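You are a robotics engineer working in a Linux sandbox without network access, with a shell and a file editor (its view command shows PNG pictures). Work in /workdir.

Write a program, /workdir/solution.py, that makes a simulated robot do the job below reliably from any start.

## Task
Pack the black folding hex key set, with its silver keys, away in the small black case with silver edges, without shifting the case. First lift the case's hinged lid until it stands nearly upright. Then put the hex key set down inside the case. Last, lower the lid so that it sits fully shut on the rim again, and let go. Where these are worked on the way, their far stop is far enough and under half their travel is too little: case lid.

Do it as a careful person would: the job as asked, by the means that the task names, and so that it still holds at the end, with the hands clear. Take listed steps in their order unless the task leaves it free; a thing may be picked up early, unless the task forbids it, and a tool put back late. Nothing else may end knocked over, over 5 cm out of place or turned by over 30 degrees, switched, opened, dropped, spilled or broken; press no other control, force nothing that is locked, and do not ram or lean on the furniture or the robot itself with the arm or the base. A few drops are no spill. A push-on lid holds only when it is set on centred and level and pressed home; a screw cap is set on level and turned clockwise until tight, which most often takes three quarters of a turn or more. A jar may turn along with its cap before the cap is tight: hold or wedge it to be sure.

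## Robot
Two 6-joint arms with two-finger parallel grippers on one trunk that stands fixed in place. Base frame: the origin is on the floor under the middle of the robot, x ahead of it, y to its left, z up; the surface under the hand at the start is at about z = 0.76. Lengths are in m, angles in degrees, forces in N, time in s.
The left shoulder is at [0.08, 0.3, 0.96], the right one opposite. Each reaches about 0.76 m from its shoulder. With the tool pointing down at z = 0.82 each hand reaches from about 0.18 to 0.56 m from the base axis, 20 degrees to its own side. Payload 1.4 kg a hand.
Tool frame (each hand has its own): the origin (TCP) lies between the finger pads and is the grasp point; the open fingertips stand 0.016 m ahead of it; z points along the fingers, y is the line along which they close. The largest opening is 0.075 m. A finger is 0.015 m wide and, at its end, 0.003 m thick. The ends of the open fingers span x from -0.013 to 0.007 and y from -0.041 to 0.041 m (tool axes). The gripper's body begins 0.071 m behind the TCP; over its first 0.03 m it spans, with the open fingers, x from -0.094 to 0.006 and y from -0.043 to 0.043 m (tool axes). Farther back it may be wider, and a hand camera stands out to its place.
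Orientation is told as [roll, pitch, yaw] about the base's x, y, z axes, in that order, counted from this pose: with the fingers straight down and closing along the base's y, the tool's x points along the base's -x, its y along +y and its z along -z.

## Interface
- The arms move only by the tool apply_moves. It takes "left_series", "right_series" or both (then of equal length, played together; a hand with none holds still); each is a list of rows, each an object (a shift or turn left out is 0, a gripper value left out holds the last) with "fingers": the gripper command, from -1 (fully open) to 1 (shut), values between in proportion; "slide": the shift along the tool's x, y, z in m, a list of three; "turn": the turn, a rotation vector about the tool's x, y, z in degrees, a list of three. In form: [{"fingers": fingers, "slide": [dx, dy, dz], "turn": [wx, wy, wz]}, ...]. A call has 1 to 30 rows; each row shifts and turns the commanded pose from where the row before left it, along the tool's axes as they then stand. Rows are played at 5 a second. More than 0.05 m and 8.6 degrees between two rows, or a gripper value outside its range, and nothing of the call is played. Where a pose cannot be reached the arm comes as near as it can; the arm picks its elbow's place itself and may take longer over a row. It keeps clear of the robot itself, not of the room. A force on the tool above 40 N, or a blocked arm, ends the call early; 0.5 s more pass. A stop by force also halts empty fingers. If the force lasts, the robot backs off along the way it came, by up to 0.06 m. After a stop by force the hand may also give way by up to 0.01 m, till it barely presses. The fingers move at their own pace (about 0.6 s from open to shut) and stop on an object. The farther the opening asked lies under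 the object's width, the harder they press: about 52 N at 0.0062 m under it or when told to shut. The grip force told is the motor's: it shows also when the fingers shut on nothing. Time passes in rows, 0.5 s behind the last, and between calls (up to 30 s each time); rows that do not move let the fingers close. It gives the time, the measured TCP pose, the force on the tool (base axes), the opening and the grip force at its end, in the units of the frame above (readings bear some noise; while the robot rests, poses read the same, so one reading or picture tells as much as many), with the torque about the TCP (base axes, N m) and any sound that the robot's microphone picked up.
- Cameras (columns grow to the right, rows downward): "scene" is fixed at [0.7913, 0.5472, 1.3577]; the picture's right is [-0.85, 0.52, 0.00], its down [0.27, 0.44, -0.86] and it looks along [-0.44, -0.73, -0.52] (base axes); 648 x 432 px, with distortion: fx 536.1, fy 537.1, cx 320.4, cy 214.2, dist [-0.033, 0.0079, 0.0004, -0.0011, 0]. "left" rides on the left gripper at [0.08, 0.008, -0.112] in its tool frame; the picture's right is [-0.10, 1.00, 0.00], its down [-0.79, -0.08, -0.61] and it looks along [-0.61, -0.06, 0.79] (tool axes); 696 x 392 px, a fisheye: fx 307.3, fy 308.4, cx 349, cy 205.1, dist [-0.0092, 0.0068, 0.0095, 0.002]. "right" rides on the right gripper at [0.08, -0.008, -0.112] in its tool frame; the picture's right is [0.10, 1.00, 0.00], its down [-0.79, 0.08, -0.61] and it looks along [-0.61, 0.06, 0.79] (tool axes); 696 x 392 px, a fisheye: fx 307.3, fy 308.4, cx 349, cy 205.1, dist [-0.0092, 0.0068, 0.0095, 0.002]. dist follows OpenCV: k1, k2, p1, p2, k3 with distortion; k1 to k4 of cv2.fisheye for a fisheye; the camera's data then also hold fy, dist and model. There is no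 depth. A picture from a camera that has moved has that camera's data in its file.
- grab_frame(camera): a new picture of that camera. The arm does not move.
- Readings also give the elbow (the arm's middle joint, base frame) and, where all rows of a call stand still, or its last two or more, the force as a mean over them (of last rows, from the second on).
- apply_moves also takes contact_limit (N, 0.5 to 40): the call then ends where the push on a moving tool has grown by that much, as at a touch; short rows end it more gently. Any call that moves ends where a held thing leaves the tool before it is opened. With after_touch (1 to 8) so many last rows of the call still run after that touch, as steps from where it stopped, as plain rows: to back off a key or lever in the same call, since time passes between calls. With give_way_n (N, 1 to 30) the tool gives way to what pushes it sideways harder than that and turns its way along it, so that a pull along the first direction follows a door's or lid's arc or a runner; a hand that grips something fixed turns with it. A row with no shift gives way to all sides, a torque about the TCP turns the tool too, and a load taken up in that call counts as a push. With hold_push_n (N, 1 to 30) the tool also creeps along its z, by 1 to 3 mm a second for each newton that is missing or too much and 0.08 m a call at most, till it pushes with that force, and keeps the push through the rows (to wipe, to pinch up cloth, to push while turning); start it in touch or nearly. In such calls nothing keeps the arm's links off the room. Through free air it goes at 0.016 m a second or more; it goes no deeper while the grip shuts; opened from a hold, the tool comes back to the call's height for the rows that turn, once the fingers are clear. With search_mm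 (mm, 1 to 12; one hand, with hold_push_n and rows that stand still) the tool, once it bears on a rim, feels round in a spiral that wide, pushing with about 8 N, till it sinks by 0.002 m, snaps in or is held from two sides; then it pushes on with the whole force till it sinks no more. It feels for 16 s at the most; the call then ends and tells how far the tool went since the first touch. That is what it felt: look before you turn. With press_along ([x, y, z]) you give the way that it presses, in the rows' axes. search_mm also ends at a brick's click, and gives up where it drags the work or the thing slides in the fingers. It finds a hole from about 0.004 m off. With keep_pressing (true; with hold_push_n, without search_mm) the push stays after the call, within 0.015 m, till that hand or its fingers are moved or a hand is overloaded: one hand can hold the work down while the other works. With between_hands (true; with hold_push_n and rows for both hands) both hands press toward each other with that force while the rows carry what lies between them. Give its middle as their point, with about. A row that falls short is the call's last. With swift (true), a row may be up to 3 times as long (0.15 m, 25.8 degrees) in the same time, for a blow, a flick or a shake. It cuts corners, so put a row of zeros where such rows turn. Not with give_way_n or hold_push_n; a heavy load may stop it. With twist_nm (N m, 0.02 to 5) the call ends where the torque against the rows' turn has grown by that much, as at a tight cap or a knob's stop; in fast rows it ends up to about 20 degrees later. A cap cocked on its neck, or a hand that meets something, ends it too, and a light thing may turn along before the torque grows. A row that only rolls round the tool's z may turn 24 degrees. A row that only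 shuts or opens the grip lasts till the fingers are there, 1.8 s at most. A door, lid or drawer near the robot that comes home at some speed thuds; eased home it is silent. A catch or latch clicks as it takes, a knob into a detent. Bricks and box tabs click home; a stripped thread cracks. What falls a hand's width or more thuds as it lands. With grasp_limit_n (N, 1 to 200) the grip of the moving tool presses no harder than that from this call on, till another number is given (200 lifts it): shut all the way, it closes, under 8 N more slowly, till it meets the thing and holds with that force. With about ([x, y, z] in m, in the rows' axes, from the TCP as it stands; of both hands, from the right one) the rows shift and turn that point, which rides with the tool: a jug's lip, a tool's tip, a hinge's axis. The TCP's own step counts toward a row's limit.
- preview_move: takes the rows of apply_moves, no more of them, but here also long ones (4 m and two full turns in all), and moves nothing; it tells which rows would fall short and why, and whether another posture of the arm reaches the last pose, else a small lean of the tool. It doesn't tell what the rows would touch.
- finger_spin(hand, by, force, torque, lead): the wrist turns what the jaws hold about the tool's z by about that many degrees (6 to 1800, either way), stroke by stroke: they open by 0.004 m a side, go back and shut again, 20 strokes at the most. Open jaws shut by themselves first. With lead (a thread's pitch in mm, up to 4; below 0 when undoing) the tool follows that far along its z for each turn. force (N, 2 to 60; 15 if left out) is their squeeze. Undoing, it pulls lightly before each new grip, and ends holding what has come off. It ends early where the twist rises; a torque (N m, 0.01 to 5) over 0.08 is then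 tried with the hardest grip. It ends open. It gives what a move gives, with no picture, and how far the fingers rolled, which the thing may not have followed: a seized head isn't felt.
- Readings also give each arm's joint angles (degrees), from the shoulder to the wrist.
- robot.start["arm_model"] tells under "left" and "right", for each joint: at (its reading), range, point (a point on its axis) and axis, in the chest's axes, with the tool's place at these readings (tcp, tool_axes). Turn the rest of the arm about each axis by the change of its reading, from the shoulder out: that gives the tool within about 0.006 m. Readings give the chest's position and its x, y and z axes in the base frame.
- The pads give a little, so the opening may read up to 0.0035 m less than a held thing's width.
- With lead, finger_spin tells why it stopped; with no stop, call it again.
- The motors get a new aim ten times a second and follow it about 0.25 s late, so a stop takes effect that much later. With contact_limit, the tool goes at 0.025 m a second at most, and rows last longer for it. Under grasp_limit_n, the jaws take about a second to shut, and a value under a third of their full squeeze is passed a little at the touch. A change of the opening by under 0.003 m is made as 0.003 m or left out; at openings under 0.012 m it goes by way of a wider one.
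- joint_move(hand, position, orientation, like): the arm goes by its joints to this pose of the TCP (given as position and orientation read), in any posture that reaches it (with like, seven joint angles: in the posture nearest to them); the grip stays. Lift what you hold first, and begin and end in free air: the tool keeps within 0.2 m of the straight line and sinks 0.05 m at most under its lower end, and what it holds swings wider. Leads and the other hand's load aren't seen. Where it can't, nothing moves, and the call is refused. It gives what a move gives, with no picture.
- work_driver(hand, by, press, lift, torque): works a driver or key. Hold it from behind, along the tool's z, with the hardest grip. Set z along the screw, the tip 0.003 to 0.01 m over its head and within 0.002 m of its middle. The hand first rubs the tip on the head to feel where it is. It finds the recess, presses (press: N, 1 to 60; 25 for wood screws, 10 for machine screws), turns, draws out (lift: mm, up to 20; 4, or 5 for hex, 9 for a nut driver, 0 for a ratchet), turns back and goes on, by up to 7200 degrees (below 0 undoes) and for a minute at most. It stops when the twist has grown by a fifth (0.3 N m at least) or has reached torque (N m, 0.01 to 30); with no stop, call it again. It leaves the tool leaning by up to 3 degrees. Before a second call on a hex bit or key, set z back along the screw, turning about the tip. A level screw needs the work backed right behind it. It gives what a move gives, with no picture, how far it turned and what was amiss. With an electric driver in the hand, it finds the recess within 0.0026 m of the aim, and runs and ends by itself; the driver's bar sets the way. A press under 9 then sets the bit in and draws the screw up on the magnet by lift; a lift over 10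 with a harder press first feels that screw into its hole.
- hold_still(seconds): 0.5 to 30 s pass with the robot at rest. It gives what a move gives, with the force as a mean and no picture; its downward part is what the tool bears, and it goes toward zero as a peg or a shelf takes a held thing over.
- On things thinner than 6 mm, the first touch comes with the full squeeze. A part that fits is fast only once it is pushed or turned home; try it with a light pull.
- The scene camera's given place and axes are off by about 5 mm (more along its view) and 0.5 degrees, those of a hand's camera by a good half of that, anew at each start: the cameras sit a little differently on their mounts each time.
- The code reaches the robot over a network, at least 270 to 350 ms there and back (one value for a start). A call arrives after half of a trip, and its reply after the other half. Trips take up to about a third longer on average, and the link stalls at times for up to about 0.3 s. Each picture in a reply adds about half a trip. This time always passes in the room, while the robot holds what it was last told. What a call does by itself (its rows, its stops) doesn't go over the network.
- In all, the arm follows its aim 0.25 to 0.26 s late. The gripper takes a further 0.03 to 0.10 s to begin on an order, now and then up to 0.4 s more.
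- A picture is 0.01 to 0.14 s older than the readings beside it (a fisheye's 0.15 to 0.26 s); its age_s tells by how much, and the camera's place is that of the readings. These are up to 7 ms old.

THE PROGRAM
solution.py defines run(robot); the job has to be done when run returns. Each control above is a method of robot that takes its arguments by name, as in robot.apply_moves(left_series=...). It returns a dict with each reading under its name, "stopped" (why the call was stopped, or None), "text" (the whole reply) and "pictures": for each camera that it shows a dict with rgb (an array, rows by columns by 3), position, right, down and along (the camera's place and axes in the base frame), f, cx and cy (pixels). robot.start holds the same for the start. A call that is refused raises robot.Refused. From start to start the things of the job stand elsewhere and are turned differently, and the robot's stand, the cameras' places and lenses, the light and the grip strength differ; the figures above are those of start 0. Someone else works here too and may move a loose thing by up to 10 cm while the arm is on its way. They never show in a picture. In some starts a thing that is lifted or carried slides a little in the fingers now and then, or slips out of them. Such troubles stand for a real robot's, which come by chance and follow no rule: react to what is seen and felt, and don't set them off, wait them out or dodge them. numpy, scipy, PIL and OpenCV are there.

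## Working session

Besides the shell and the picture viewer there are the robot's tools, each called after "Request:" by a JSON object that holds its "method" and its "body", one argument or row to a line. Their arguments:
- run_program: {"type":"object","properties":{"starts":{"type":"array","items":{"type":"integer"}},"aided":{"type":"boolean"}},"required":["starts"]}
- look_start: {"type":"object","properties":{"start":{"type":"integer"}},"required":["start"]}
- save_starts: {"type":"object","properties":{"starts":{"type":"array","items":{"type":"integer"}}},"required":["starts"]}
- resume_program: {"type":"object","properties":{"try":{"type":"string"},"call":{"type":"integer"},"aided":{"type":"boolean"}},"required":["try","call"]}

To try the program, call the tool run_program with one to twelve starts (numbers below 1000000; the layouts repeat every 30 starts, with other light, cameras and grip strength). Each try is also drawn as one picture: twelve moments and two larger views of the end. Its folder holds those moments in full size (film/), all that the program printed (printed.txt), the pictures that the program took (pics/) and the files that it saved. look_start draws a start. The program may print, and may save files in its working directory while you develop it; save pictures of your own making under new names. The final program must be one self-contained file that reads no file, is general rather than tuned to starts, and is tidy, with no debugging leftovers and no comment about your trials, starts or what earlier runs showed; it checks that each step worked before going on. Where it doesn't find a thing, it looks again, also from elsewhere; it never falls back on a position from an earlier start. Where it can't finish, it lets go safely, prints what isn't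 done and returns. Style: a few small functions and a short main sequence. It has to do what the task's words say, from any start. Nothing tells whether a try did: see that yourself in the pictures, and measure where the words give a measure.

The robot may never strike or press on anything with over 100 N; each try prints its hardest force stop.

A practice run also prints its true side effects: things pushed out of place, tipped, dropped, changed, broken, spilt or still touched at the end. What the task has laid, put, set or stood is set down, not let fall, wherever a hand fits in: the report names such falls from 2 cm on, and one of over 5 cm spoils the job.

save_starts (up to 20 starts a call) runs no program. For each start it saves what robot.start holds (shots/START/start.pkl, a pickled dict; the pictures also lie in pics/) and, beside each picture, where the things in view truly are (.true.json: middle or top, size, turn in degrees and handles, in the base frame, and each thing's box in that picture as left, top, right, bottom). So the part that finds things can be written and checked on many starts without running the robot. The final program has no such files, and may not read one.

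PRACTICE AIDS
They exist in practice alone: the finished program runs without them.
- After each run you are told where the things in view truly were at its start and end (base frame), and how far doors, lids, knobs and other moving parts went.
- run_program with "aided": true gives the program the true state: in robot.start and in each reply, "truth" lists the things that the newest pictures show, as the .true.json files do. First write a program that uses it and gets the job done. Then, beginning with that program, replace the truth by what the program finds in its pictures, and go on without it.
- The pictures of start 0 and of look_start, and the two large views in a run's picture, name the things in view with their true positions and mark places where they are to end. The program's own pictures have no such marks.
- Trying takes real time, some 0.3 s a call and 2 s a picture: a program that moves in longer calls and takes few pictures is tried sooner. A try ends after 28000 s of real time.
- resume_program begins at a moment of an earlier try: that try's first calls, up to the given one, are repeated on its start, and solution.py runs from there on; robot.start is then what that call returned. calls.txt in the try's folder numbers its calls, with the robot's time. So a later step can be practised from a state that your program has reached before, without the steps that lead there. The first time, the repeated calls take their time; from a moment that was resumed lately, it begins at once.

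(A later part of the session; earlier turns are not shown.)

```bash
cd /workdir; ls; ls dev; wc -l dev/p*.py dev/d1.py; cat dev/p1.py
```

```text
dev
pics
runs
shots
solution.py
start0
viz
arm.py
build.py
common.py
d1.py
dbg.py
dims0.pkl
dims1.pkl
drop.py
drops1.pkl
drops2.pkl
e1.py
e2.py
e3.py
e4.py
e5.py
find.py
fing.pkl
fing2.pkl
jl.py
jl2.py
kin.py
lay.py
lib0.py
models.py
mont.py
old
ov.py
p1.py
p2.py
p3.py
p4.py
ref.pkl
rs.py
sl.py
sub.py
t1.pkl
t1.py
t10.py
t11.py
t12.py
t13.py
t14.py
t15.py
t16.py
t17.py
t18.py
t19.py
t2.py
t20.py
t21.py
t22.py
t23.py
t24.py
t25.py
t26.py
t27.py
t28.py
t29.py
t3.py
t30.py
t31.py
t32.py
t33.py
t34.py
t35.py
t36.py
t37.py
t38.py
t39.py
t4.py
t40.py
t41.py
t42.py
t5.py
t6.py
t7.py
t8.py
t9.py
tiles.py
vis.py
x1.py
x2.py
  327 dev/p1.py
  219 dev/p2.py
  268 dev/p3.py
  276 dev/p4.py
  107 dev/d1.py
 1197 total
"""Opens the small case, sets the hex key set down inside it and shuts the lid.

Things are found by fitting edge models to the pictures. Each contact is planned for the hand that reaches it best,
measured again with that hand's camera just before the touch, and checked afterwards.
"""
import cv2
import numpy as np
from numpy.linalg import inv, norm
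from scipy.linalg import eigvalsh
from scipy.ndimage import distance_transform_edt, map_coordinates
from scipy.spatial import ConvexHull
from scipy.spatial.transform import Rotation

X, Y, Z = np.eye(3)
TABLE, CLUTTER = 0.76, 0.83
RANDOM = np.random.default_rng(0)


class Setback(Exception):
    """One attempt at a step went wrong; the step can be tried again."""


# ---------------------------------------------------------------- geometry

def unit(v):
    return v / (norm(v, axis=-1, keepdims=True) + 1e-12)


def rot(axis, degrees=1.0):
    v = np.asarray(axis, float) * np.asarray(degrees, float)[..., None]
    return Rotation.from_rotvec(v.reshape(-1, 3), degrees=True).as_matrix().reshape(v.shape + (3,))


def turn_of(R):
    return Rotation.from_matrix(R).as_rotvec(degrees=True)


def frame(R=np.eye(3), p=(0, 0, 0)):
    R, p = np.asarray(R), np.asarray(p)
    T = np.zeros(np.broadcast_shapes(R.shape[:-2], p.shape[:-1]) + (4, 4))
    T[..., :3, :3], T[..., :3, 3], T[..., 3, 3] = R, p, 1
    return T


def shift(p):
    return frame(p=p)


def about(R, point):
    return frame(R, point - R @ point)


def place(T, points):
    return points @ np.swapaxes(T[..., :3, :3], -1, -2) + T[..., None, :3, 3]


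def grid(*axes):
    return np.stack(np.meshgrid(*axes, indexing='ij'), -1).reshape(-1, len(axes)).astype(float)


def over(value):
    return np.maximum(value, 0)


def on_top(points):
    return (np.abs(points[..., :2] - [0.525, 0]) < [0.325, 0.45]).all(-1)


def cheapest(cost, low, high, count):
    """The numbers between low and high with the least cost: random samples, then ever closer ones round the best."""
    low, high = np.array(low, float), np.array(high, float)
    x = RANDOM.uniform(low, high, (count, len(low)))
    for spread in (0.1, 0.06, 0.04, 0.02, 0.01, 0.005, 0):
        costs = np.concatenate([cost(part) for part in np.array_split(x, len(x) // 2000 + 1)])
        best = x[costs.argsort()[:count // 100]]
        noise = RANDOM.normal(0, spread, (20 * len(best), len(low))) * (high - low)
        x = np.r_[best, np.clip(np.repeat(best, 20, 0) + noise, low, high)]
    return costs.min(), best[0]


def around(x, low, high):
    """Narrow bounds round the numbers x, within the wide ones."""
    reach = 0.04 * np.subtract(high, low)
    return np.maximum(x - reach, low), np.minimum(x + reach, high)


# ---------------------------------------------------------------- edge models in pictures

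AIR, BLACK, METAL, GREY, HIDDEN = range(5)


class Solid:
    """A convex part: its bounding planes, and points and directions along its edges."""

    def __init__(self, look, *corners):
        corners = np.concatenate(corners)
        self.look, self.planes = look, np.unique(ConvexHull(corners).equations.round(6), axis=0)
        on = np.abs(corners @ self.planes[:, :3].T + self.planes[:, 3]) < 1e-5
        points, along = [], []
        for i, j in zip(*np.nonzero(np.triu(on.astype(int) @ on.T >= 2, 1))):
            edge = corners[j] - corners[i]
            n = int(norm(edge) / 0.004) + 1
            points += [corners[i] + edge * (k + 0.5) / n for k in range(n)]
            along += [unit(edge)] * n
        self.points, self.along = np.array(points), np.array(along)

    def hit(self, origin, rays):
        """How far along each ray the part is met (9 where it is missed), and how squarely."""
        slope = rays @ self.planes[:, :3].T + 1e-12
        t = -(self.planes[:, :3] @ origin + self.planes[:, 3]) / slope
        enter, leave = np.where(slope < 0, t, 0), np.where(slope > 0, t, 9).min(1)
        face = np.arange(len(rays)), enter.argmax(1)
        return np.where(enter[face] < leave, enter[face], 9), -slope[face] / norm(rays, axis=1)


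class Picture:
    """A picture as two planes: red, in which black parts stand out, and red less blue, in which grey ones do."""

    def __init__(self, data):
        self.data = data
        self.pose = frame(np.stack([data[k] for k in ('right', 'down', 'along')], 1), data['position'])
        rgb = cv2.GaussianBlur(data['rgb'].astype(np.float32), (0, 0), 0.7)
        self.planes = red, warm = np.stack([rgb[..., 0], over(rgb[..., 0] - rgb[..., 2])])
        self.wood = ((warm > 0.25 * red) & (red > 0.5 * np.median(red))).astype(np.float32)

    @property
    def eye(self):
        return self.pose[:3, 3]

    def pixel(self, points):
        x, y, z = np.moveaxis((points - self.eye) @ self.pose[:3, :3], -1, 0)
        c, r = self.data, np.hypot(x, y) + 1e-9
        if c['model'] == 'fisheye':
            a, terms = np.minimum(np.arctan2(r, z), 1.5), c['dist']
        else:
            a, terms = np.minimum(r / np.maximum(z, 1e-6), 1.5), c['dist'][:2]
        scale = a * np.polyval([*terms[::-1], 1], a * a) / r
        return np.stack([c['cx'] + c['f'] * x * scale, c['cy'] + c['fy'] * y * scale], -1)

    def inside(self, uv):
        c = self.data
        framed = ((uv > 3) & (uv < np.array(c['rgb'].shape[1::-1]) - 4)).all(-1)
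        return framed & (np.hypot(uv[..., 0] - c['cx'], uv[..., 1] - c['cy']) < 1.08 * c['f'])

    def shows(self, marked, points):
        """Which points fall on marked pixels."""
        uv = self.pixel(points)
        return self.inside(uv) & (map_coordinates(marked, uv.T[::-1], order=0) > 0)

    def covered(self, points, scene):
        """Which points lie in or behind the solids of a scene."""
        rays = points - self.eye
        return np.any([rays[:, 0] > 9] + [s.hit(place(inv(T), self.eye)[0], rays @ T[:3, :3])[0] < 1 for solids, T in scene for s in solids], 0)

    def value(self, plane, uv, order=1):
        return map_coordinates(self.planes, np.broadcast_arrays(plane, uv[..., 1], uv[..., 0]), order=order, mode='nearest')


class Outline:
    """The edges of a scene, a list of (solids, pose), that show in a picture as a step from dark to light.

    Black faces count unless they are seen so flat that they mirror; grey ones count against the wooden top.
    """

    def __init__(self, pic, scene, count=9999):
        parts = [(g, s, T, inv(T)) for g, (solids, T) in enumerate(scene) for s in solids]
        drawn = [part for part in parts if part[1].look != HIDDEN]
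        group = np.concatenate([[g] * len(s.points) for g, s, _, _ in drawn])
        rays = np.concatenate([place(T, s.points) for _, s, T, _ in drawn]) - pic.eye
        along = np.concatenate([s.along @ T[:3, :3].T for _, s, T, _ in drawn])
        reach = norm(rays, axis=1)
        across = unit(np.cross(along, rays)) * reach[:, None] / pic.data['f']
        fan = np.concatenate([rays + k * across for k in (-1.7, -0.3, 0.3, 1.7, 0)])
        hits = np.array([s.hit(place(back, pic.eye)[0], fan @ back[:3, :3].T) for _, s, _, back in parts])
        first = hits[:, 0].argmin(0)
        (depth, square), first = hits[first, :, np.arange(len(fan))].T.reshape(2, 5, -1), first.reshape(5, -1)
        behind = pic.eye + rays * (TABLE - pic.eye[2]) / np.minimum(rays[:, 2:], -1e-6)
        looks = np.where(depth < 9, np.array([s.look for _, s, _, _ in parts])[first], AIR)[:4]
        black = (looks[1:3] == BLACK).any(0)
        dark = looks == np.where(black, BLACK, GREY)
        shown = (dark[0] == dark[1]) & (dark[1] != dark[2]) & (dark[2] == dark[3])
        shown &= np.where(black, np.where(dark[1], square[0], square[3]) > 0.2, (looks == AIR).any(0) & on_top(behind))
        shown &= (looks != HIDDEN).all(0) & (depth[4] > 1 - 0.002 / reach) & pic.inside(pic.pixel(rays + pic.eye))
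        shown &= shown.cumsum() % max(1, shown.sum() // count) == 0
        ends = pic.eye + np.stack([rays, rays + across * np.where(dark[1], 1, -1)[:, None]], 1)
        self.pic, self.plane, self.size = pic, np.where(black, 0, 1)[shown], shown.sum()
        self.local = [place(inv(T), ends[shown & (group == g)].reshape(-1, 3)) for g, (_, T) in enumerate(scene)]

    def pixels(self, scene):
        """Where the edges lie for other poses of the scene, and the way to their lighter side."""
        uv = self.pic.pixel(np.concatenate([place(T, p) for (_, T), p in zip(scene, self.local) if len(p)], -2))
        return uv[..., ::2, :], unit(uv[..., 1::2, :] - uv[..., ::2, :])

    def contrast(self, scene, *steps):
        uv, normal = self.pixels(scene)
        dark, light = (np.stack([self.pic.value(self.plane, uv + side * k * normal, 0) for k in steps]) for side in (-1, 1))
        return (np.clip((light - dark) / (light + dark + 25), -0.2, 0.5) * self.pic.inside(uv)).mean((0, -1))

    def offsets(self, uv, normal, span):
        """For each edge point: how far along its normal the picture's step lies, and how clear it is."""
        t = np.arange(-span - 2, span + 2.1, 0.5)
        line = self.pic.value(self.plane[:, None], uv[:, None] + t[:, None] * normal[:, None])
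        rise, level, t = line[:, 4:] - line[:, :-4], line[:, 4:] + line[:, :-4] + 25, t[3:-3]
        peak = (rise[:, 1:-1] >= rise[:, :-2]) & (rise[:, 1:-1] >= rise[:, 2:])
        clear = np.minimum(rise / level, 0.3)[:, 1:-1] / 0.3 * peak
        n, i = np.arange(len(uv)), (clear * np.exp(-0.7 * (t / span) ** 2)).argmax(1)
        a, b, c = rise[n, i], rise[n, i + 1], rise[n, i + 2]
        return t[i] + 0.25 * np.clip((a - c) / (a - 2 * b + c - 1e-6), -1, 1), np.clip(clear[n, i] * 2 - 0.4, 0, 1)


def fit(pic, model, prior, sigma, start, spans):
    """Adjusts the numbers of model(numbers) till its edges lie on the picture's. Gives a score, the numbers and the doubt left in them.

    The score is the share of edges found; it is low unless they are found in both directions of the picture.
    """
    x, sigma = np.array(start, float), np.asarray(sigma, float)
    for span in spans:
        edges = Outline(pic, model(x))
        if edges.size < 20:
            return 0.0, x, sigma
        uv, normal = edges.pixels(model(x))
        offset, clear = edges.offsets(uv, normal, span)
        J = ((edges.pixels(model(x + 0.01 * np.diag(sigma)))[0] - uv) * normal).sum(-1).T * 100
        step, pull = np.zeros(len(x)), (prior - x) / np.where(sigma > 0, sigma, np.inf)
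        for scale in (0.6, 0.4, 0.3, 0.3):
            w = 0.3 * clear / (1 + ((offset - J @ step) / (scale * span)) ** 2) ** 2
            step = np.linalg.solve(J.T * w @ J + np.eye(len(x)), J.T * w @ offset + pull)
        x += step * sigma
    found = clear * np.exp(-((offset - J @ step) / 1.5) ** 2)
    ways = normal.T * np.where(edges.plane, 0.4, 1)
    shares = eigvalsh(ways * found @ normal + 0.5 * np.eye(2), ways @ normal + np.eye(2))
    return float(np.sqrt(shares.prod())), x, sigma * np.sqrt(np.diag(inv(J.T * w @ J + np.eye(len(x)))))


def best_fit(pic, model, prior, sigma, starts, spans=(14, 10, 7, 5, 3, 2)):
    return max((fit(pic, model, prior, sigma, x, spans) for x in starts), key=lambda result: result[0])


def peaks(scores, tries, apart, count):
    found = []
    for _ in range(count):
        found.append(tries[scores.argmax()])
        scores = np.where((np.abs(tries - found[-1]) < apart).all(1), -9, scores)
    return found


# ---------------------------------------------------------------- the things
# The case's x runs along the hinge, its y from the front to the hinge; both things have their origin under their middle.

RIM, LID_TOP, FLOOR = 0.09, 0.11, 0.004
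HALF = np.array([0.0675, 0.0376])
HINGE = np.array([0, 0.038, RIM])
KEYS_MIDDLE = np.array([0, 0, 0.0095])


def strip(i, j, heights):
    corners = HALF + [(-0.009, 0.0001), (0.0001, -0.009), (0.0018, 0.0018)]
    return Solid(METAL, [(i * x, j * y, z) for x, y in corners for z in heights])


def slab(look, heights, wider=0.0):
    return Solid(look, grid(*np.outer(HALF + wider, [-1, 1]), heights))


def side_plate(s):
    outline = [(-0.046, 0.003), (-0.043, 0), (0.042, 0), (0.047, 0.005), (0.047, 0.0135), (0.042, 0.0185), (-0.043, 0.0185), (-0.046, 0.0155)]
    return Solid(BLACK, [(x, s * y, z) for x, z in outline for y in (0.0113, 0.0154)])


BODY = [slab(BLACK, (0, RIM + 0.0001))] + [strip(i, j, (0, RIM)) for i in (-1, 1) for j in (-1, 1)]
LID = [slab(BLACK, (RIM - 0.0001, 0.105)), slab(METAL, (0.105, LID_TOP), 0.0003), slab(GREY, (LID_TOP, LID_TOP + 0.0001), 0.0003),
       Solid(GREY, grid((-0.05, -0.03), (-0.0415, -0.0377), (0.1, 0.1127))), strip(-1, -1, (RIM, 0.105)), strip(1, -1, (RIM, 0.105))]
KEYS = [side_plate(-1), side_plate(1), Solid(BLACK, grid((-0.0395, 0.0415), (-0.0144, 0.0144), (0, 0.0025))),
        Solid(METAL, grid([0.0434], (-0.0095, 0.0095), (0.006, 0.0173)), grid([-0.009], [0.0095], (0.0295, 0.0325)),
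              grid([-0.029], [-0.0095], (0.02, 0.025)))]


def hinged(angle):
    return about(rot(-X, angle), HINGE)


def rolled(angle):
    """The hex key set as it lies when it is rolled about its long axis."""
    return shift(0.006 * np.abs(np.sin(np.radians(angle)))[..., None] * Z) @ about(rot(X, angle), KEYS_MIDDLE)


class Thing:
    """What is known of a thing. Its angle is that of the lid, or the roll of the hex key set."""

    def __init__(self, name, parts, size, height, angle_doubt):
        self.name, self.parts, self.size, self.height, self.angle_doubt = name, parts, size, height, angle_doubt
        self.place, self.yaw, self.angle, self.angles, self.may_be = None, 0.0, 0.0, [0], on_top

    @property
    def pose(self):
        return frame(rot(Z, self.yaw), self.place)

    def model(self, error, mask):
        """The scene for the numbers: place (3), yaw, three from which error() makes the camera's error, angle."""
        return lambda x: self.parts(error(x[..., 4:7]) @ frame(rot(Z, x[..., 3]), x[..., :3]), x[..., 7]) + mask

    def search(self, pic, angle, doubt, mask):
        """Tries every place and yaw where the picture shows something black on the wooden top."""
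        model, pitch, turn = self.model(lambda v: about(rot(v), pic.eye), mask), 0.003 + 0.025 * self.size, np.eye(8)[3]
        likely = cv2.erode(pic.planes[0], np.ones((int(self.size * 300),) * 2)) < 0.3 * np.median(pic.planes[0]) + 15
        likely &= cv2.blur(pic.wood, (int(self.size * 1000) + 30,) * 2) > 0.25

        def fitting(x):
            middles = x[:, :3] + 0.3 * self.size * Z
            return pic.shows(likely, middles) & ~pic.covered(middles, mask) & self.may_be(middles)

        spots = grid(np.arange(0.2, 0.85, pitch), np.arange(-0.45, 0.45, pitch), [TABLE], *[[0]] * 4, [angle])
        spots = spots[fitting(spots)]
        if not len(spots):
            return 0.0, None
        spots[:, 3] = np.degrees(np.arctan2(*(spots[:, :2] - pic.eye[:2]).T[::-1]))
        middle = spots[norm(pic.pixel(spots[:, :3]) - [pic.data['cx'], 0.7 * pic.data['cy']], axis=1).argmin()]
        turns, scores = np.arange(0, 360, 9)[:, None] * turn, []
        for t in turns:
            edges = Outline(pic, model(middle + t), 40)
            scores.append(edges.contrast(model(spots + t), pitch * 550) if edges.size else np.zeros(len(spots)))
        starts = peaks(np.concatenate(scores), np.concatenate(spots + turns[:, None]), [0.02, 0.02, 1, 25, 1, 1, 1, 1], 12)
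        sigma = [0.02, 0.02, 0.002, 15, doubt, doubt, doubt, self.angle_doubt * (angle > 0)]
        results = [fit(pic, model, x, sigma, x, (6, 4, 3, 2)) for s in starts for x in (s, s + 180 * turn)]
        return max(((score * fitting(x[None])[0], x) for score, x, _ in results), key=lambda result: result[0])
```

```bash
cd /workdir; cat dev/p2.py
```

```text
# ---------------------------------------------------------------- the arms
# Joints are base, shoulder, elbow (0 when stretched), wrist pitch, wrist yaw and roll.

UPPER, FORE, LINK, HAND, OFFSET = 0.264, 0.2522, 0.074, 0.1663, 0.044
LOWEST, HIGHEST = np.array([[-100, -60, 12, -84, -84, -113], [100, 110, 140, 84, 84, 113]])
PARKED = np.array([0, -50, 116, 40, 0, 0.0])
SAG = np.array([0, 0.7, -0.7, 1.6, 0, 0])
WIDE = 0.075
P0, P1, PZ, PW = 0.3, 0.5, 0.003, 1.5
SEEN = 0.47  # the least score of a fit that is believed


def to_joints(root, T):
    """The joint angles for tool poses. Beyond the arm's reach the elbow's angle is negative."""
    x, z = T[..., :3, 0], T[..., :3, 2]
    w = T[..., :3, 3] - OFFSET * x - HAND * z - root
    out = unit(w * [1, 1, 0])
    pitch = np.arctan2(-z[..., 2], (z * out).sum(-1))
    r, h = (w * out).sum(-1) - LINK * np.cos(pitch) - 0.02, w[..., 2] + LINK * np.sin(pitch)
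    stretch = (r * r + h * h - UPPER ** 2 - FORE ** 2) / (2 * UPPER * FORE)
    elbow = np.arccos(np.clip(stretch, -1, 1)) - over(stretch - 1)
    shoulder = np.arctan2(r, h) - np.arctan2(FORE * np.sin(elbow), UPPER + FORE * np.cos(elbow))
    down = -np.sin(pitch)[..., None] * out - np.cos(pitch)[..., None] * Z
    yaw = np.arcsin(np.clip((z * np.cross(Z, out)).sum(-1), -1, 1))
    roll = np.arctan2((x * np.cross(z, down)).sum(-1), (x * down).sum(-1))
    wrist = pitch - shoulder - elbow + np.radians(76.24)
    return np.degrees(np.stack([np.arctan2(w[..., 1], w[..., 0]), shoulder, elbow, wrist, yaw, roll], -1))


def to_pose(root, q):
    base, shoulder, elbow, pitch, yaw, roll = np.moveaxis(q, -1, 0)
    return (frame(rot(Z, base), root) @ frame(rot(Y, shoulder), 0.02 * X) @ frame(rot(Y, elbow), UPPER * Z)
            @ frame(rot(Y, pitch + 13.76), FORE * Z) @ frame(rot(X, -yaw), LINK * Z) @ frame(rot(Z, roll)) @ shift([OFFSET, 0, HAND]))


def strain(q):
    """A cost that is small for easy postures, and 10 or more beyond the joints' limits or with the wrist at the stand."""
    wrist = UPPER * np.exp(1j * np.radians(q[..., 1])) + FORE * np.exp(1j * np.radians(q[..., 1] + q[..., 2]))
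    at_stand = 100 * over(np.minimum(0.18 - wrist.imag * np.cos(np.radians(q[..., 0])), -wrist.real))
    beyond = (over(LOWEST - q) + over(q - HIGHEST)).sum(-1) + at_stand
    near = (over(1 - np.minimum(q - LOWEST, HIGHEST - q) / [9, 9, 25, 9, 9, 9]) ** 2).sum(-1)
    return near + 0.2 * (q[..., 4] / 90) ** 2 + 10 * (beyond > 0) + beyond


def stick(q):
    """By how many degrees friction holds each joint back; the shoulder's grows as the arm reaches out."""
    return np.array([0.19, 0.4 + 0.7 * abs(np.sin(np.radians(q[1]))), 0.42, 0.28, 0.3, 0.25])


def hand_points(gap):
    """Points on the fingers, the gripper's body, its motor and its camera, in the tool's frame."""
    fingers = [(x, s * (gap / 2 + np.interp(-z, [-0.016, 0.015, 0.052], [0.003, 0.007, 0.021])), z)
               for z in np.linspace(0.016, -0.062, 10) for x in np.linspace(0.007, z - 0.024, 2 + int((0.02 - z) / 0.025)) for s in (-1, 1)]
    body = grid(np.linspace(-0.094, 0.006, 5), np.linspace(-0.043, 0.043, 5), (-0.071, -0.1))
    body = body[(np.abs(body[:, 0] + 0.044) > 0.04) | (np.abs(body[:, 1]) > 0.04)]
    motor = np.concatenate(rot(Z, np.arange(0, 360, 45))[:, None] @ grid([0.033], [0], (-0.125, -0.155, -0.19))[..., None])[..., 0] - OFFSET * X
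    return np.r_[fingers, body, motor, grid((0.063, 0.105), (-0.025, 0.025), (-0.1, -0.145)), grid((0.02, 0.04), [0], [-0.12])]


FINGER_POINTS = 64  # so many of the hand's points lie on the fingers


def finger(s):
    tip = grid((0.0073, -0.0042), (-s * 0.0004, s * 0.0022), [0.0131])
    middle = grid((0.0078, -0.033), (s * 0.0008, s * 0.0069), [-0.015])
    return [Solid(BLACK, tip, middle), Solid(BLACK, middle, grid((0.0085, -0.075), (s * 0.0008, s * 0.0216), [-0.052]))]


FINGERS = {s: finger(s) for s in (-1, 1)}
FINGER_MASKS = {s: [Solid(HIDDEN, grid((0.01, -0.012), (-s * 0.003, s * 0.006), [0.018]), grid((0.01, -0.09), (-s * 0.003, s * 0.024), (-0.052, -0.07)))]
                for s in (-1, 1)}
BODY_MASK = [Solid(HIDDEN, grid((-0.1, 0.012), (-0.07, 0.07), (-0.2, -0.045)))]
KEYS_MASK = [Solid(HIDDEN, grid((-0.051, 0.051), (-0.019, 0.019), (-0.003, 0.03)))]
KEYS_POINTS = np.r_[grid(np.linspace(-0.046, 0.046, 9), (-0.0155, 0.0155), (0, 0.019)), [(-0.009, 0.01, 0.033), (-0.03, -0.01, 0.026)]]


class Hand:
    """One arm. It keeps what its camera has shown of its errors: the camera's mount and the wrist joints' offsets."""

    def __init__(self, robot, name):
        self.robot, self.name, self.side = robot, name, 1 if name == 'left' else -1
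        self.root = np.array(robot.start['chest position']) + [0.06, 0.3 * self.side, 0]
        self.signs, self.zeros = np.array([-self.side, 1, 1, 1, self.side, -self.side]), np.array([0, 0, 13.76, 0, 90, 0])
        self.note(robot.start)
        self.aim, self.bias = self.read, 0  # the commanded joint angles, and what they must lie off the wanted ones
        self.home = self.looked_from = self.read
        self.offsets, self.play_left = SAG, np.array([2.6, 1.5, 4])
        self.mount = inv(to_pose(self.root, self.read)) @ Picture(robot.start['pictures'][name]).pose
        self.given_mount, self.mount_score = self.mount, 0.4
        self.load, self.rest = None, None  # while the hex key set is held: its pose in the tool's frame, and the tool's to lay it down
        self.way_out = []  # the poses through which it draws back from its present work

    def note(self, reply):
        self.read = (np.delete(reply[self.name + '_joint angles'], 2) - self.zeros) * self.signs
        self.gap = reply[self.name + '_finger_gap']

    def foot(self, offsets):
        """The arm's root as it goes with these offsets: in the home posture the tool's place is read rightly."""
        return self.root + (to_pose(self.root, self.home) - to_pose(self.root, self.home + offsets))[..., :3, 3]

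    def pose(self, q=None, more=0):
        return to_pose(self.foot(self.offsets + more), (self.read if q is None else q) + self.offsets + more)

    def joints(self, T):
        return to_joints(self.foot(self.offsets), T) - self.offsets

    def points(self):
        own = hand_points(self.gap)
        return own if self.load is None else np.r_[own, place(self.load, KEYS_POINTS)]

    def check(self, reply):
        self.note(reply)
        if reply['stopped'] or 'short by' in reply['text']:
            self.aim, self.bias = self.read, 0
            raise Setback(reply['stopped'] or 'the arm fell short')

    def play(self, rows, **options):
        for i in range(0, len(rows), 30):
            self.check(self.robot.apply_moves(**{self.name + '_series': rows[i:i + 30]}, **options))

    def grip(self, gap, force=200):
        if abs(gap - self.gap) > 0.002:
            self.play([{'fingers': 1 - 2 * gap / WIDE}], grasp_limit_n=force)

    def jump(self, q):
        """Goes by the robot's own joint move, which also makes the commanded pose known exactly; else by rows."""
        T = to_pose(self.root, q)
        angles = Rotation.from_matrix(T[:3, :3] @ rot(Y, 180)).as_euler('xyz', degrees=True)
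        like = np.insert(q * self.signs + self.zeros, 2, 0)
        try:
            self.check(self.robot.joint_move(hand=self.name, position=T[:3, 3].tolist(), orientation=angles.tolist(), like=like.tolist()))
            self.aim, self.bias = q, 0
        except self.robot.Refused:
            self.follow([q], 0.02)

    def follow(self, path, pace):
        """Moves through these joint angles, commanding each joint ahead by what its friction holds it back."""
        aims, last, way, rows = [self.aim], self.read, 0, []
        for q in path:
            way = np.clip(way + (q - last) / 0.2, -1, 1)
            count = int(max(norm((self.pose(q) - self.pose(last))[:3, 3]) / pace, norm(q - last) / (200 * pace))) + 1
            aims += list(np.linspace(last, q, count + 1)[1:] + way * stick(q) + self.bias)
            last = q
        poses = to_pose(self.root, np.array(aims))
        for step in inv(poses[:-1]) @ poses[1:]:
            turn = turn_of(step[:3, :3])
            count = int(max(norm(step[:3, 3]) / 0.049, norm(turn) / 8.5)) + 1
            rows += [{'slide': (step[:3, 3] @ rot(turn, k / count) / count).tolist(), 'turn': (turn / count).tolist()} for k in range(count)]
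        self.play(rows)
        self.aim, self.bias = aims[-1], np.clip(self.bias + 0.6 * (last - self.read), -2, 2)

    def move(self, T, pace=0.006, tries=1):
        """Moves straight to a pose; with more tries, corrects what is left."""
        for _ in range(tries):
            now = self.pose()
            share = np.linspace(0, 1, int(norm((T - now)[:3, 3]) / 0.02) + 2)[1:]
            poses = frame(rot(turn_of(T[:3, :3] @ now[:3, :3].T), share) @ now[:3, :3], now[:3, 3] + np.outer(share, (T - now)[:3, 3]))
            self.follow(np.clip(self.joints(poses), LOWEST - 2, HIGHEST + 2), pace)
            if norm((T - self.pose())[:3, 3]) < 0.0017:
                return

    def picture(self):
        """A picture at rest, with the camera's pose corrected. Open fingers in it show how the camera sits on its mount."""
        self.note(self.robot.hold_still(seconds=1))
        pic = Picture(self.robot.grab_frame(camera=self.name)['pictures'][self.name])

        def fingers(x):
            T = pic.pose @ inv(self.given_mount) @ shift(x)
            return [(FINGERS[s], T @ shift(s * WIDE / 2 * Y)) for s in (-1, 1)] + [(BODY_MASK, T)]

        if self.gap > WIDE - 0.002:
            score, x, _ = fit(pic, fingers, np.zeros(3), [0.003] * 3, np.zeros(3), (14, 10, 7, 5, 3, 2))
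            if score > self.mount_score:
                self.mount_score, self.mount = score, shift(-x) @ self.given_mount
        pic.pose = self.pose() @ self.mount
        return pic

    def mask(self, with_load=True):
        T = self.pose()
        own = [(FINGER_MASKS[s], T @ shift(s * self.gap / 2 * Y)) for s in (-1, 1)] + [(BODY_MASK, T)]
        return own + ([(KEYS_MASK, T @ self.load)] if with_load and self.load is not None else [])

    def look(self, thing, doubt, angles, others=()):
        """Measures a thing that lies about where it is thought to; gives the fit's score, None if it is out of view."""
        pic, wrist, change = self.picture(), np.eye(6)[3:], min(norm(self.read - self.looked_from) / 80, 1)
        doubt, play = doubt + 0.002 * change, np.hypot(self.play_left, P0 + P1 * change)
        model = thing.model(lambda v: self.pose() @ inv(self.pose(more=v @ wrist)), self.mask() + list(others))
        results = []
        for angle in angles:
            prior = np.r_[thing.place[:2], TABLE, thing.yaw, 0, 0, 0, angle]
            sigma = np.r_[doubt, doubt, PZ, 100 * doubt + 0.5, play, 80 * doubt * thing.angle_doubt * (len(angles) > 1 or angle > 0)]
            edges, tries = Outline(pic, model(prior), 80), RANDOM.normal(prior, 1.8 * sigma, (5000, 8))
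            if edges.size >= 30:
                starts = peaks(edges.contrast(model(tries), 3, 8), tries, sigma + 1e-6, 4)
                results.append(best_fit(pic, model, prior, sigma * [PW, PW, 1, 1, 1, 1, 1, 1], starts))
        if not results:
            return None
        score, x, left = max(results, key=lambda result: result[0] - 0.001 * min(abs(result[1][7] - thing.angle), 50))
        if score > SEEN:
            thing.place, thing.yaw, thing.angle = x[:3], x[3], x[7]
            self.offsets, self.play_left, self.looked_from = self.offsets + x[4:7] @ wrist, left[4:7], self.read
        return score

    def look_at_load(self):
        """Measures how the hex key set sits between the fingers."""
        pic, T, mask = self.picture(), self.pose(), self.mask(with_load=False)

        def load(x):
            return shift(x[..., :3]) @ about(rot(x[..., 3:]), 0.007 * Z) @ self.load

        def model(x):
            return [(KEYS, T @ load(x))] + mask

        starts = grid((-0.006, 0, 0.006), [0], [0], [0], (-24, -12, 0, 12, 24), [0])
        score, x, _ = best_fit(pic, model, np.zeros(6), [0.006, 0.0007, 0.004, 1.5, 12, 1], starts)
        if score > 0.35:
            self.load = load(x)
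```

```bash
cd /workdir; cat dev/p3.py
```

```text
# ---------------------------------------------------------------- plans

OPEN, SHUT = 86.0, -3.0
PINCH_GAP, PICK_GAP, RELEASE_GAP = 0.034, 0.05, 0.039
RAISED = shift(0.04 * Z)
GRASPS = np.array([[-0.037, -55, -1, -22], [0.037, 55, 1, 22]])
PLACINGS = np.array([[-90, -50, -180, -0.03, -0.02], [270, 50, 180, 0.03, 0.02]])
NO_PLAN = 10


def clearance(case, points, angle):
    """How far points are from the case and its lid; negative inside them."""
    gaps = []
    for T, low, high in ((case.pose, 0, RIM), (case.pose @ hinged(angle), RIM, LID_TOP)):
        d = np.abs(place(inv(T), points) - (low + high) / 2 * Z) - [*HALF, (high - low) / 2]
        gaps.append(norm(over(d), axis=-1) + np.minimum(d.max(-1), 0))
    return np.minimum(*gaps)


def lift_needed(case, points, margin, outside):
    """How far points, in the open case's frame, must be raised to be reached straight from above with this margin."""
    u, v = np.abs(points[..., 0]) - HALF[0], points[..., 1]
    wall = np.maximum(u, np.abs(v) - HALF[1])
    level = np.where(wall < -0.004 - margin, FLOOR, np.where(wall < 0.002 + margin, RIM + margin, outside))
    lid = (u < 0.002 + margin) & (v > HINGE[1] - 0.08 * np.cos(np.radians(case.angle)) - margin) & (v < 0.06 + margin)
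    return (np.where(lid, 0.172 + margin, level) - points[..., 2]).max(-1)


def over_case(case, points, margin):
    return (np.abs(place(inv(case.pose), points)[..., :2]) < HALF + margin).all(-1)


def stand_gap(points):
    return np.maximum(points[..., 0] - 0.215, points[..., 2] - 0.905)


def room(case, points):
    """How far points are from all that a travelling hand must keep clear of."""
    return np.minimum.reduce([clearance(case, points, case.angle), points[..., 2] - CLUTTER, stand_gap(points)])


def lowness(points):
    """A cost for hand points that come down among the other things on the top, or near the robot's stand."""
    lowest = points[..., 2].min(-1)
    return 20 * over(CLUTTER + 0.01 - lowest) + 2000 * over(TABLE + 0.02 - lowest) + 2000 * over(-stand_gap(points).min(-1))


def pointing(hand, target, heading, pitch, roll):
    """Tool axes for a heading that is counted from the line from the arm's base to the target."""
    way = target - hand.root
    return rot(Z, np.degrees(np.arctan2(way[1], way[0])) + heading) @ rot(Y, 90 + pitch) @ rot(Z, roll)


def plan_path(hand, goal, case):
    """Joint angles that lead to the goal through free air: the arm is raised on the way as little as will do."""
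    lifts = grid((0, 4, 8, 12, 17, 23, 30, 40), (0, 0.7, 1.2, -0.5))
    raised = lifts[:, :1] * (np.outer(lifts[:, 1], [0, 0, 1, 0, 0, 0]) - [0, 1, 0, 0, 0, 0])
    corners = [hand.read + 0 * raised, hand.read + raised, goal + raised, goal + 0 * raised]
    paths = np.concatenate([np.linspace(a, b, n, axis=1) for a, b, n in zip(corners, corners[1:], (12, 30, 12))], 1)
    at = place(hand.pose(paths), hand.points())
    free = room(case, at)
    wanted = np.minimum(*(free[:, [i]] + 0.5 * norm(at - at[:, [i]], axis=-1) for i in (0, -1))).clip(max=0.035)
    best = (1000 * over(wanted - free - 0.002).max((1, 2)) + 5 * strain(paths[:, 11:-11]).max(1) + lifts[:, 0] / 4).argmin()
    return [corner[best] for corner in corners[1:]] if best else [goal]


def plan_view(hand, thing, case, near):
    """Joint angles, close to those near, from which the hand's camera has the whole thing in view, beside what it holds."""
    middle, points = thing.place + (thing.height + 0.0003 * thing.angle * (thing is case)) * Z, hand.points()
    best = 0.16 + thing.size * 0.75 + 0.0005 * thing.angle * (thing is case)

    def pose(x):
        R = pointing(hand, middle, *x[..., :3].T)
        sight = unit(np.sign(x[..., 4:]) * (hand.load is not None) * 0.55 * Y + [-0.29, 0, 0.96])
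        return frame(R, middle - (R @ (hand.mount[:3, 3] + x[..., 3:4] * sight)[..., None])[..., 0])

    def cost(x):
        q, at = hand.joints(pose(x)), place(pose(x), points)
        square_on = np.abs(unit(place(pose(x), hand.mount[:3, 3])[:, 0] - middle) @ (case.pose @ hinged(case.angle))[:3, 2]) * (thing is case)
        poor = 15 * (x[:, 3] - best) + (over(55 - x[:, 1]) / 20) ** 2 + 15 * over(square_on - 0.8)
        return strain(q) + 300 * over(0.04 - room(case, at).min(-1)) + poor + (norm(q - near, axis=1) / 70) ** 2

    return hand.joints(pose(cheapest(cost, [-60, 25, -100, best, -1], [60, 88, 100, best + 0.15, 1], 2000)[1]))


class LidWork:
    """A way to turn the lid: a point of the fingertips stays on a point of the lid, while the hand turns by a share of the lid's angle.

    The fingers pinch the tab from its sides; or, shut, they hook the tab from below, lift the lid's underside or push its top.
    The numbers are the hand's heading, pitch and roll, that share, which corner of the fingertips touches and where.
    """
    RANGES = {'pinch': ([-8, -88, 0, -0.5, -1, 0], [8, 88, 0, 1, 1, 0]),
              'hook': ([-85, -5, -113, -0.3, -1, 0], [85, 60, 113, 0.7, 1, 0]),
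              'lift': ([-85, -15, -113, -0.3, -1, -0.062], [85, 85, 113, 0.7, 1, 0.062]),
              'push': ([-85, 0, -113, -0.3, -1, -0.058], [85, 90, 113, 0.7, 1, 0.058])}
    SPOTS = {'pinch': [-0.04, -0.04, 0.1105], 'hook': [-0.04, -0.04, 0.097], 'lift': [0, -0.025, 0.088], 'push': [0, -0.024, 0.113]}
    OUTWARD = {'pinch': [0, -0.5, 0.7], 'hook': [0, -1, -0.2], 'lift': [0, -1, -0.3], 'push': [0, 0, 1.5]}

    def __init__(self, kind, hand, case, start, goal):
        self.kind, self.hand, self.case, self.start, self.goal = kind, hand, case, start, goal
        self.gap = PINCH_GAP if kind == 'pinch' else 0
        self.cost, self.numbers = cheapest(self.costs, *self.RANGES[kind], 1000)
        self.numbers[4] = np.copysign(1, self.numbers[4])

    def adjust(self):
        """Fits the plan to the newest measure of the case."""
        self.start = self.case.angle
        self.cost, self.numbers = cheapest(self.costs, *around(self.numbers, *self.RANGES[self.kind]), 300)

    def contact(self, x):
        """The tool's axes at the start and the point of the fingertips."""
        if self.kind == 'pinch':
            R = rot(Z, self.case.yaw + x[..., 0]) @ rot(X, x[..., 1]) @ rot(Y, 180) @ rot(Z, np.where(x[..., 4] < 0, -90, 90))
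            return R, np.array([0.0045, 0, 0.013])
        return pointing(self.hand, self.case.place, *x[..., :3].T), np.where(x[..., 4:5] < 0, [-0.0055, 0, 0.0135], [0.0045, 0, 0.0135])

    def pose(self, angle, away=0.0, x=None):
        """The tool's pose at an angle of the lid, drawn back from the contact by a distance.

        A pinched tab is led a little outside its arc: pushing it toward the hinge would tip the light case.
        """
        x = self.numbers if x is None else x
        (R, tip), lid = self.contact(x), self.case.pose @ hinged(angle)
        R = rot(-lid[:3, 0], x[..., 3] * (angle - self.start)) @ R
        slack = 0.004 * np.sin(np.radians(angle)) * min(abs(angle - self.start) / 6, 1) * (self.kind == 'pinch')
        spot = place(lid, self.SPOTS[self.kind] + x[..., 5:] * X - slack * Y).reshape(x.shape[:-1] + (3,))
        back = unit(lid[:3, :3] @ self.OUTWARD[self.kind] - R[..., 2])
        return frame(R, spot - (R @ tip[..., None])[..., 0] + away * back)

    def progress(self):
        """The lid's angle that goes with where the hand is."""
        angles = np.arange(-6, 95.0)
        return angles[np.argmin([norm((self.pose(a) - self.hand.pose())[:3, 3]) for a in angles])]

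    def costs(self, x):
        points, first, last = hand_points(self.gap), over(self.start), over(self.goal)
        wanted = np.minimum(0.12 * norm(points - self.contact(x)[1][..., None, :], axis=-1) - 0.004, 0.008)
        costs = []
        for angle, away in [(first, 0.04), (first, 0.02), (last, 0.035)] + [(a, 0) for a in np.linspace(first, last, 5)]:
            T = self.pose(angle, away, x)
            at, axes = place(T, points), (self.case.pose @ hinged(angle))[:3, :3].T @ T[:, :3, :3]
            clash = over(wanted - clearance(self.case, at, angle)).max(-1)
            costs.append(strain(self.hand.joints(T)) + lowness(at) + 2000 * clash + self.awkward(axes, x))
        return np.max(costs, 0) + 0.5 * np.mean(costs, 0) + 0.3 * x[:, 3] ** 2 + 0.3 * (x[:, 5] / 0.05) ** 2

    def awkward(self, axes, x):
        """How badly the tool's axes, given in the lid's frame, suit the contact."""
        if self.kind == 'pinch':
            corner = unit(axes[:, :, 0] + axes[:, :, 2]) @ unit(Y - Z)
            return 1 + 3 * (self.goal > 60) + 1.2 * (1 - corner) ** 2 + 100 * over(0.1 - corner) + 0.5 * (x[:, 0] / 8) ** 2
        if self.kind == 'hook':
            return 2 + 10 * over(-axes[:, 2, 2] - 0.1) ** 2 + 10 * over(-axes[:, 2, 0] - 0.1) ** 2 + 3 * over(0.6 - axes[:, 1, 2])
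        return 2 * over(0.6 - axes[:, 2, 2] * (1 if self.kind == 'lift' else -1)) ** 2


def plan_lid(hands, case, goal, tried):
    """The first stroke of the easiest way to turn the lid to the goal in one or two; ways tried again and again give place."""
    def strokes(start, end):
        suits = {'pinch': end > 20, 'hook': start < end < 60, 'lift': 15 < start < end, 'push': end < start}
        return [LidWork(kind, hand, case, start, end) for kind in suits if suits[kind] for hand in hands]

    half = 0.55 * goal + 0.45 * case.angle
    rest = min(work.cost for work in strokes(half, goal)) + 0.5
    works = [work for work in strokes(case.angle, goal) + strokes(case.angle, half) if work.cost < NO_PLAN]
    if not works:
        raise Setback('the lid is out of reach')
    return min(works, key=lambda work: work.cost + rest * (work.goal != goal) + over(tried.count((work.kind, work.hand)) - 1))


def grasp(x):
    """The tool in the hex key set's frame, for: the place along the set, the tilt toward an end and which way round."""
    R = rot(Y, 180 + x[..., 1]) @ rot(Z, np.where(x[..., 2] < 0, 180, 0))
    return frame(R, x[..., :1] * X + 0.0135 * Z - R @ [-0.001, 0, 0.007])


def pick_pose(lying, roll, x):
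    """The tool for a grasp of the set that lies so; a fourth number leans it sideways."""
    lift = 0.022 * np.abs(np.sin(np.radians(x[..., 3:4]))) + place(rolled(roll), KEYS_MIDDLE)[0, 2] - KEYS_MIDDLE[2]
    return lying @ shift(lift * Z) @ about(rot(X, x[..., 3]), KEYS_MIDDLE) @ grasp(x)


def held(roll, x):
    """The pose of the hex key set in the tool's frame, once the fingers have shut on it."""
    return inv(grasp(x)) @ about(rot(X, roll), KEYS_MIDDLE)


def grasp_cost(roll, x):
    """A cost for grasps that bring the fingers or the gripper's body too near the top."""
    heights = place(pick_pose(np.eye(4), roll, x), hand_points(PICK_GAP))[..., 2]
    body = heights[..., FINGER_POINTS:].min(-1)
    return 2000 * (over(-heights.min(-1)) + over(0.012 - body)) + 60 * over(0.035 - body) + (x[..., 3] / 20) ** 2 + 0.2 * (x[..., 0] / 0.036) ** 2


def pick_cost(hand, case, lying, roll, x):
    T = pick_pose(lying, roll, x)
    blocked = over(lift_needed(case, place(inv(case.pose) @ T, hand_points(PICK_GAP)), 0.008, -1))
    return np.maximum(strain(hand.joints(T)), strain(hand.joints(RAISED @ T))) + 10 * (blocked > 0) + 100 * blocked + grasp_cost(roll, x)


def placing(case, load, x):
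    """The tool when the set is as deep in the case as it gets, the tool over the rim before that, and what it costs.

    The numbers are the set's heading, slope and roll, and where its middle is in the case. It must come to lie flat:
    so it is not left leaning on a wall, and neither the rim nor a finger that lies under it sends it tumbling.
    """
    lying = frame(rot(Z, x[:, 0]) @ rot(Y, x[:, 1]) @ rot(X, x[:, 2]), x[:, 3:5] @ [X, Y]) @ shift(-KEYS_MIDDLE)
    T = lying @ inv(load)
    keys, own = place(lying, KEYS_POINTS), place(T, hand_points(RELEASE_GAP))
    alone = np.array([lift_needed(case, keys, margin, 0.2) for margin in (0.004, 0.008)])
    tight, easy = np.maximum(alone, [lift_needed(case, own, margin, 0.04) for margin in (0.003, 0.007)])
    lowest, askew = keys[np.arange(len(x)), keys[..., 2].argmin(1)], np.abs(np.sin(np.radians(x[:, 0])))
    fall, free_fall = tight - FLOOR - 0.01, tight + lowest[:, 2] - FLOOR
    space = HALF[0] - 0.004 + lowest[:, 0] * np.sign(lying[:, 0, 0] * x[:, 1])
    leaning = 200 * over(0.09 - space) + 8 * over(askew - 0.15) + 60 * over(askew - 0.33)
    tumbling = 5 * over(np.abs(T[:, 2, 1]) * np.hypot(x[:, 1], 20) + 110 * free_fall - 21)
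    grazing = [200, 40] @ np.minimum(alone + lowest[:, 2] - FLOOR, 0.09) + 25 * np.minimum(easy - tight, 0.04)
    cost = 60 * fall + 40 * free_fall + 200 * over(fall - 0.04) + leaning + tumbling + grazing
    down, above = (case.pose @ shift(lift[:, None] * Z) @ T for lift in (tight, np.maximum(tight, RIM + 0.012 - lowest[:, 2])))
    return down, above, cost + 0.4 * (x[:, 2] / 90) ** 2 + lowness(place(down, hand_points(RELEASE_GAP)[FINGER_POINTS:]))


def placing_cost(hand, case, load, x):
    down, above, cost = placing(case, load, x)
    return cost + np.maximum(strain(hand.joints(down)), strain(hand.joints(RAISED @ above)))


def best_hand(hands, cost, *bounds):
    """The least cost(hand, numbers), its numbers and its hand."""
    return min(((*cheapest(lambda x: cost(hand, x), *bounds), hand) for hand in hands), key=lambda plan: plan[0])


def plan_pick(hands, keys, case):
    """The cost, the numbers and the hand of the grasp from which the set can best be put into the case."""
    def cost(hand, x):
        return pick_cost(hand, case, keys.pose, keys.angle, x) + placing_cost(hand, case, held(keys.angle, x), x[:, 4:])

    return best_hand(hands, cost, *np.c_[GRASPS, PLACINGS], 40000)


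def free_space(pic, keys):
    """A function that gives how far points of the top are from anything but its bare wood and the hex key set."""
    cells = grid(np.arange(200) * 0.004, np.arange(200) * 0.004 - 0.4, [TABLE])
    red, warm = pic.planes
    plain = cv2.erode(red, np.ones((2, 2))) > 0.72 * cv2.medianBlur(red.astype(np.uint8), 21)
    usual = np.quantile(warm, 0.97)
    own = pic.covered(cells, [(KEYS_MASK, keys.pose @ shift(0.005 * k)) for k in (X, -X, Y, -Y)])
    space = 0.004 * distance_transform_edt((pic.shows(pic.wood * plain * (warm > 0.5 * usual), cells) | own).reshape(200, 200))
    return lambda points: map_coordinates(space, np.moveaxis((points - cells[0])[..., :2] / 0.004, -1, 0), order=1)


def plan_regrasp(hands, keys, case, pic):
    """How to lay the set on a bare place from which it is best put into the case: the whole cost, the hand, the grasp and the place."""
    space = free_space(pic, keys)

    def lying(x):
        return frame(rot(Z, x[..., 6]), keys.place + x[..., 4:6] @ [X, Y])

    def packing(hand, x):
        return grasp_cost(keys.angle, x) + placing_cost(hand, case, held(keys.angle, x), x[:, 4:])

    def moving(hand, x):
        free = space(place(lying(x), KEYS_POINTS)).min(-1)
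        there = pick_cost(hand, case, lying(x), keys.angle, x[:, :4] * [1, 1, 1, 0]) + pick_cost(second, case, lying(x), keys.angle, wanted)
        return pick_cost(hand, case, keys.pose, keys.angle, x) + there + 1000 * over(0.04 - free) + 30 * over(0.07 - free) + 5 * norm(x[:, 4:6], axis=1)

    last_cost, wanted, second = best_hand(hands, packing, *np.c_[GRASPS * [1, 0.8, 1, 0], PLACINGS], 40000)
    first_cost, x, first = best_hand(hands, moving, *np.c_[GRASPS, np.outer([-1, 1], [0.25, 0.4, 180])], 30000)
    return first_cost + last_cost, first, x, lying(x)
```

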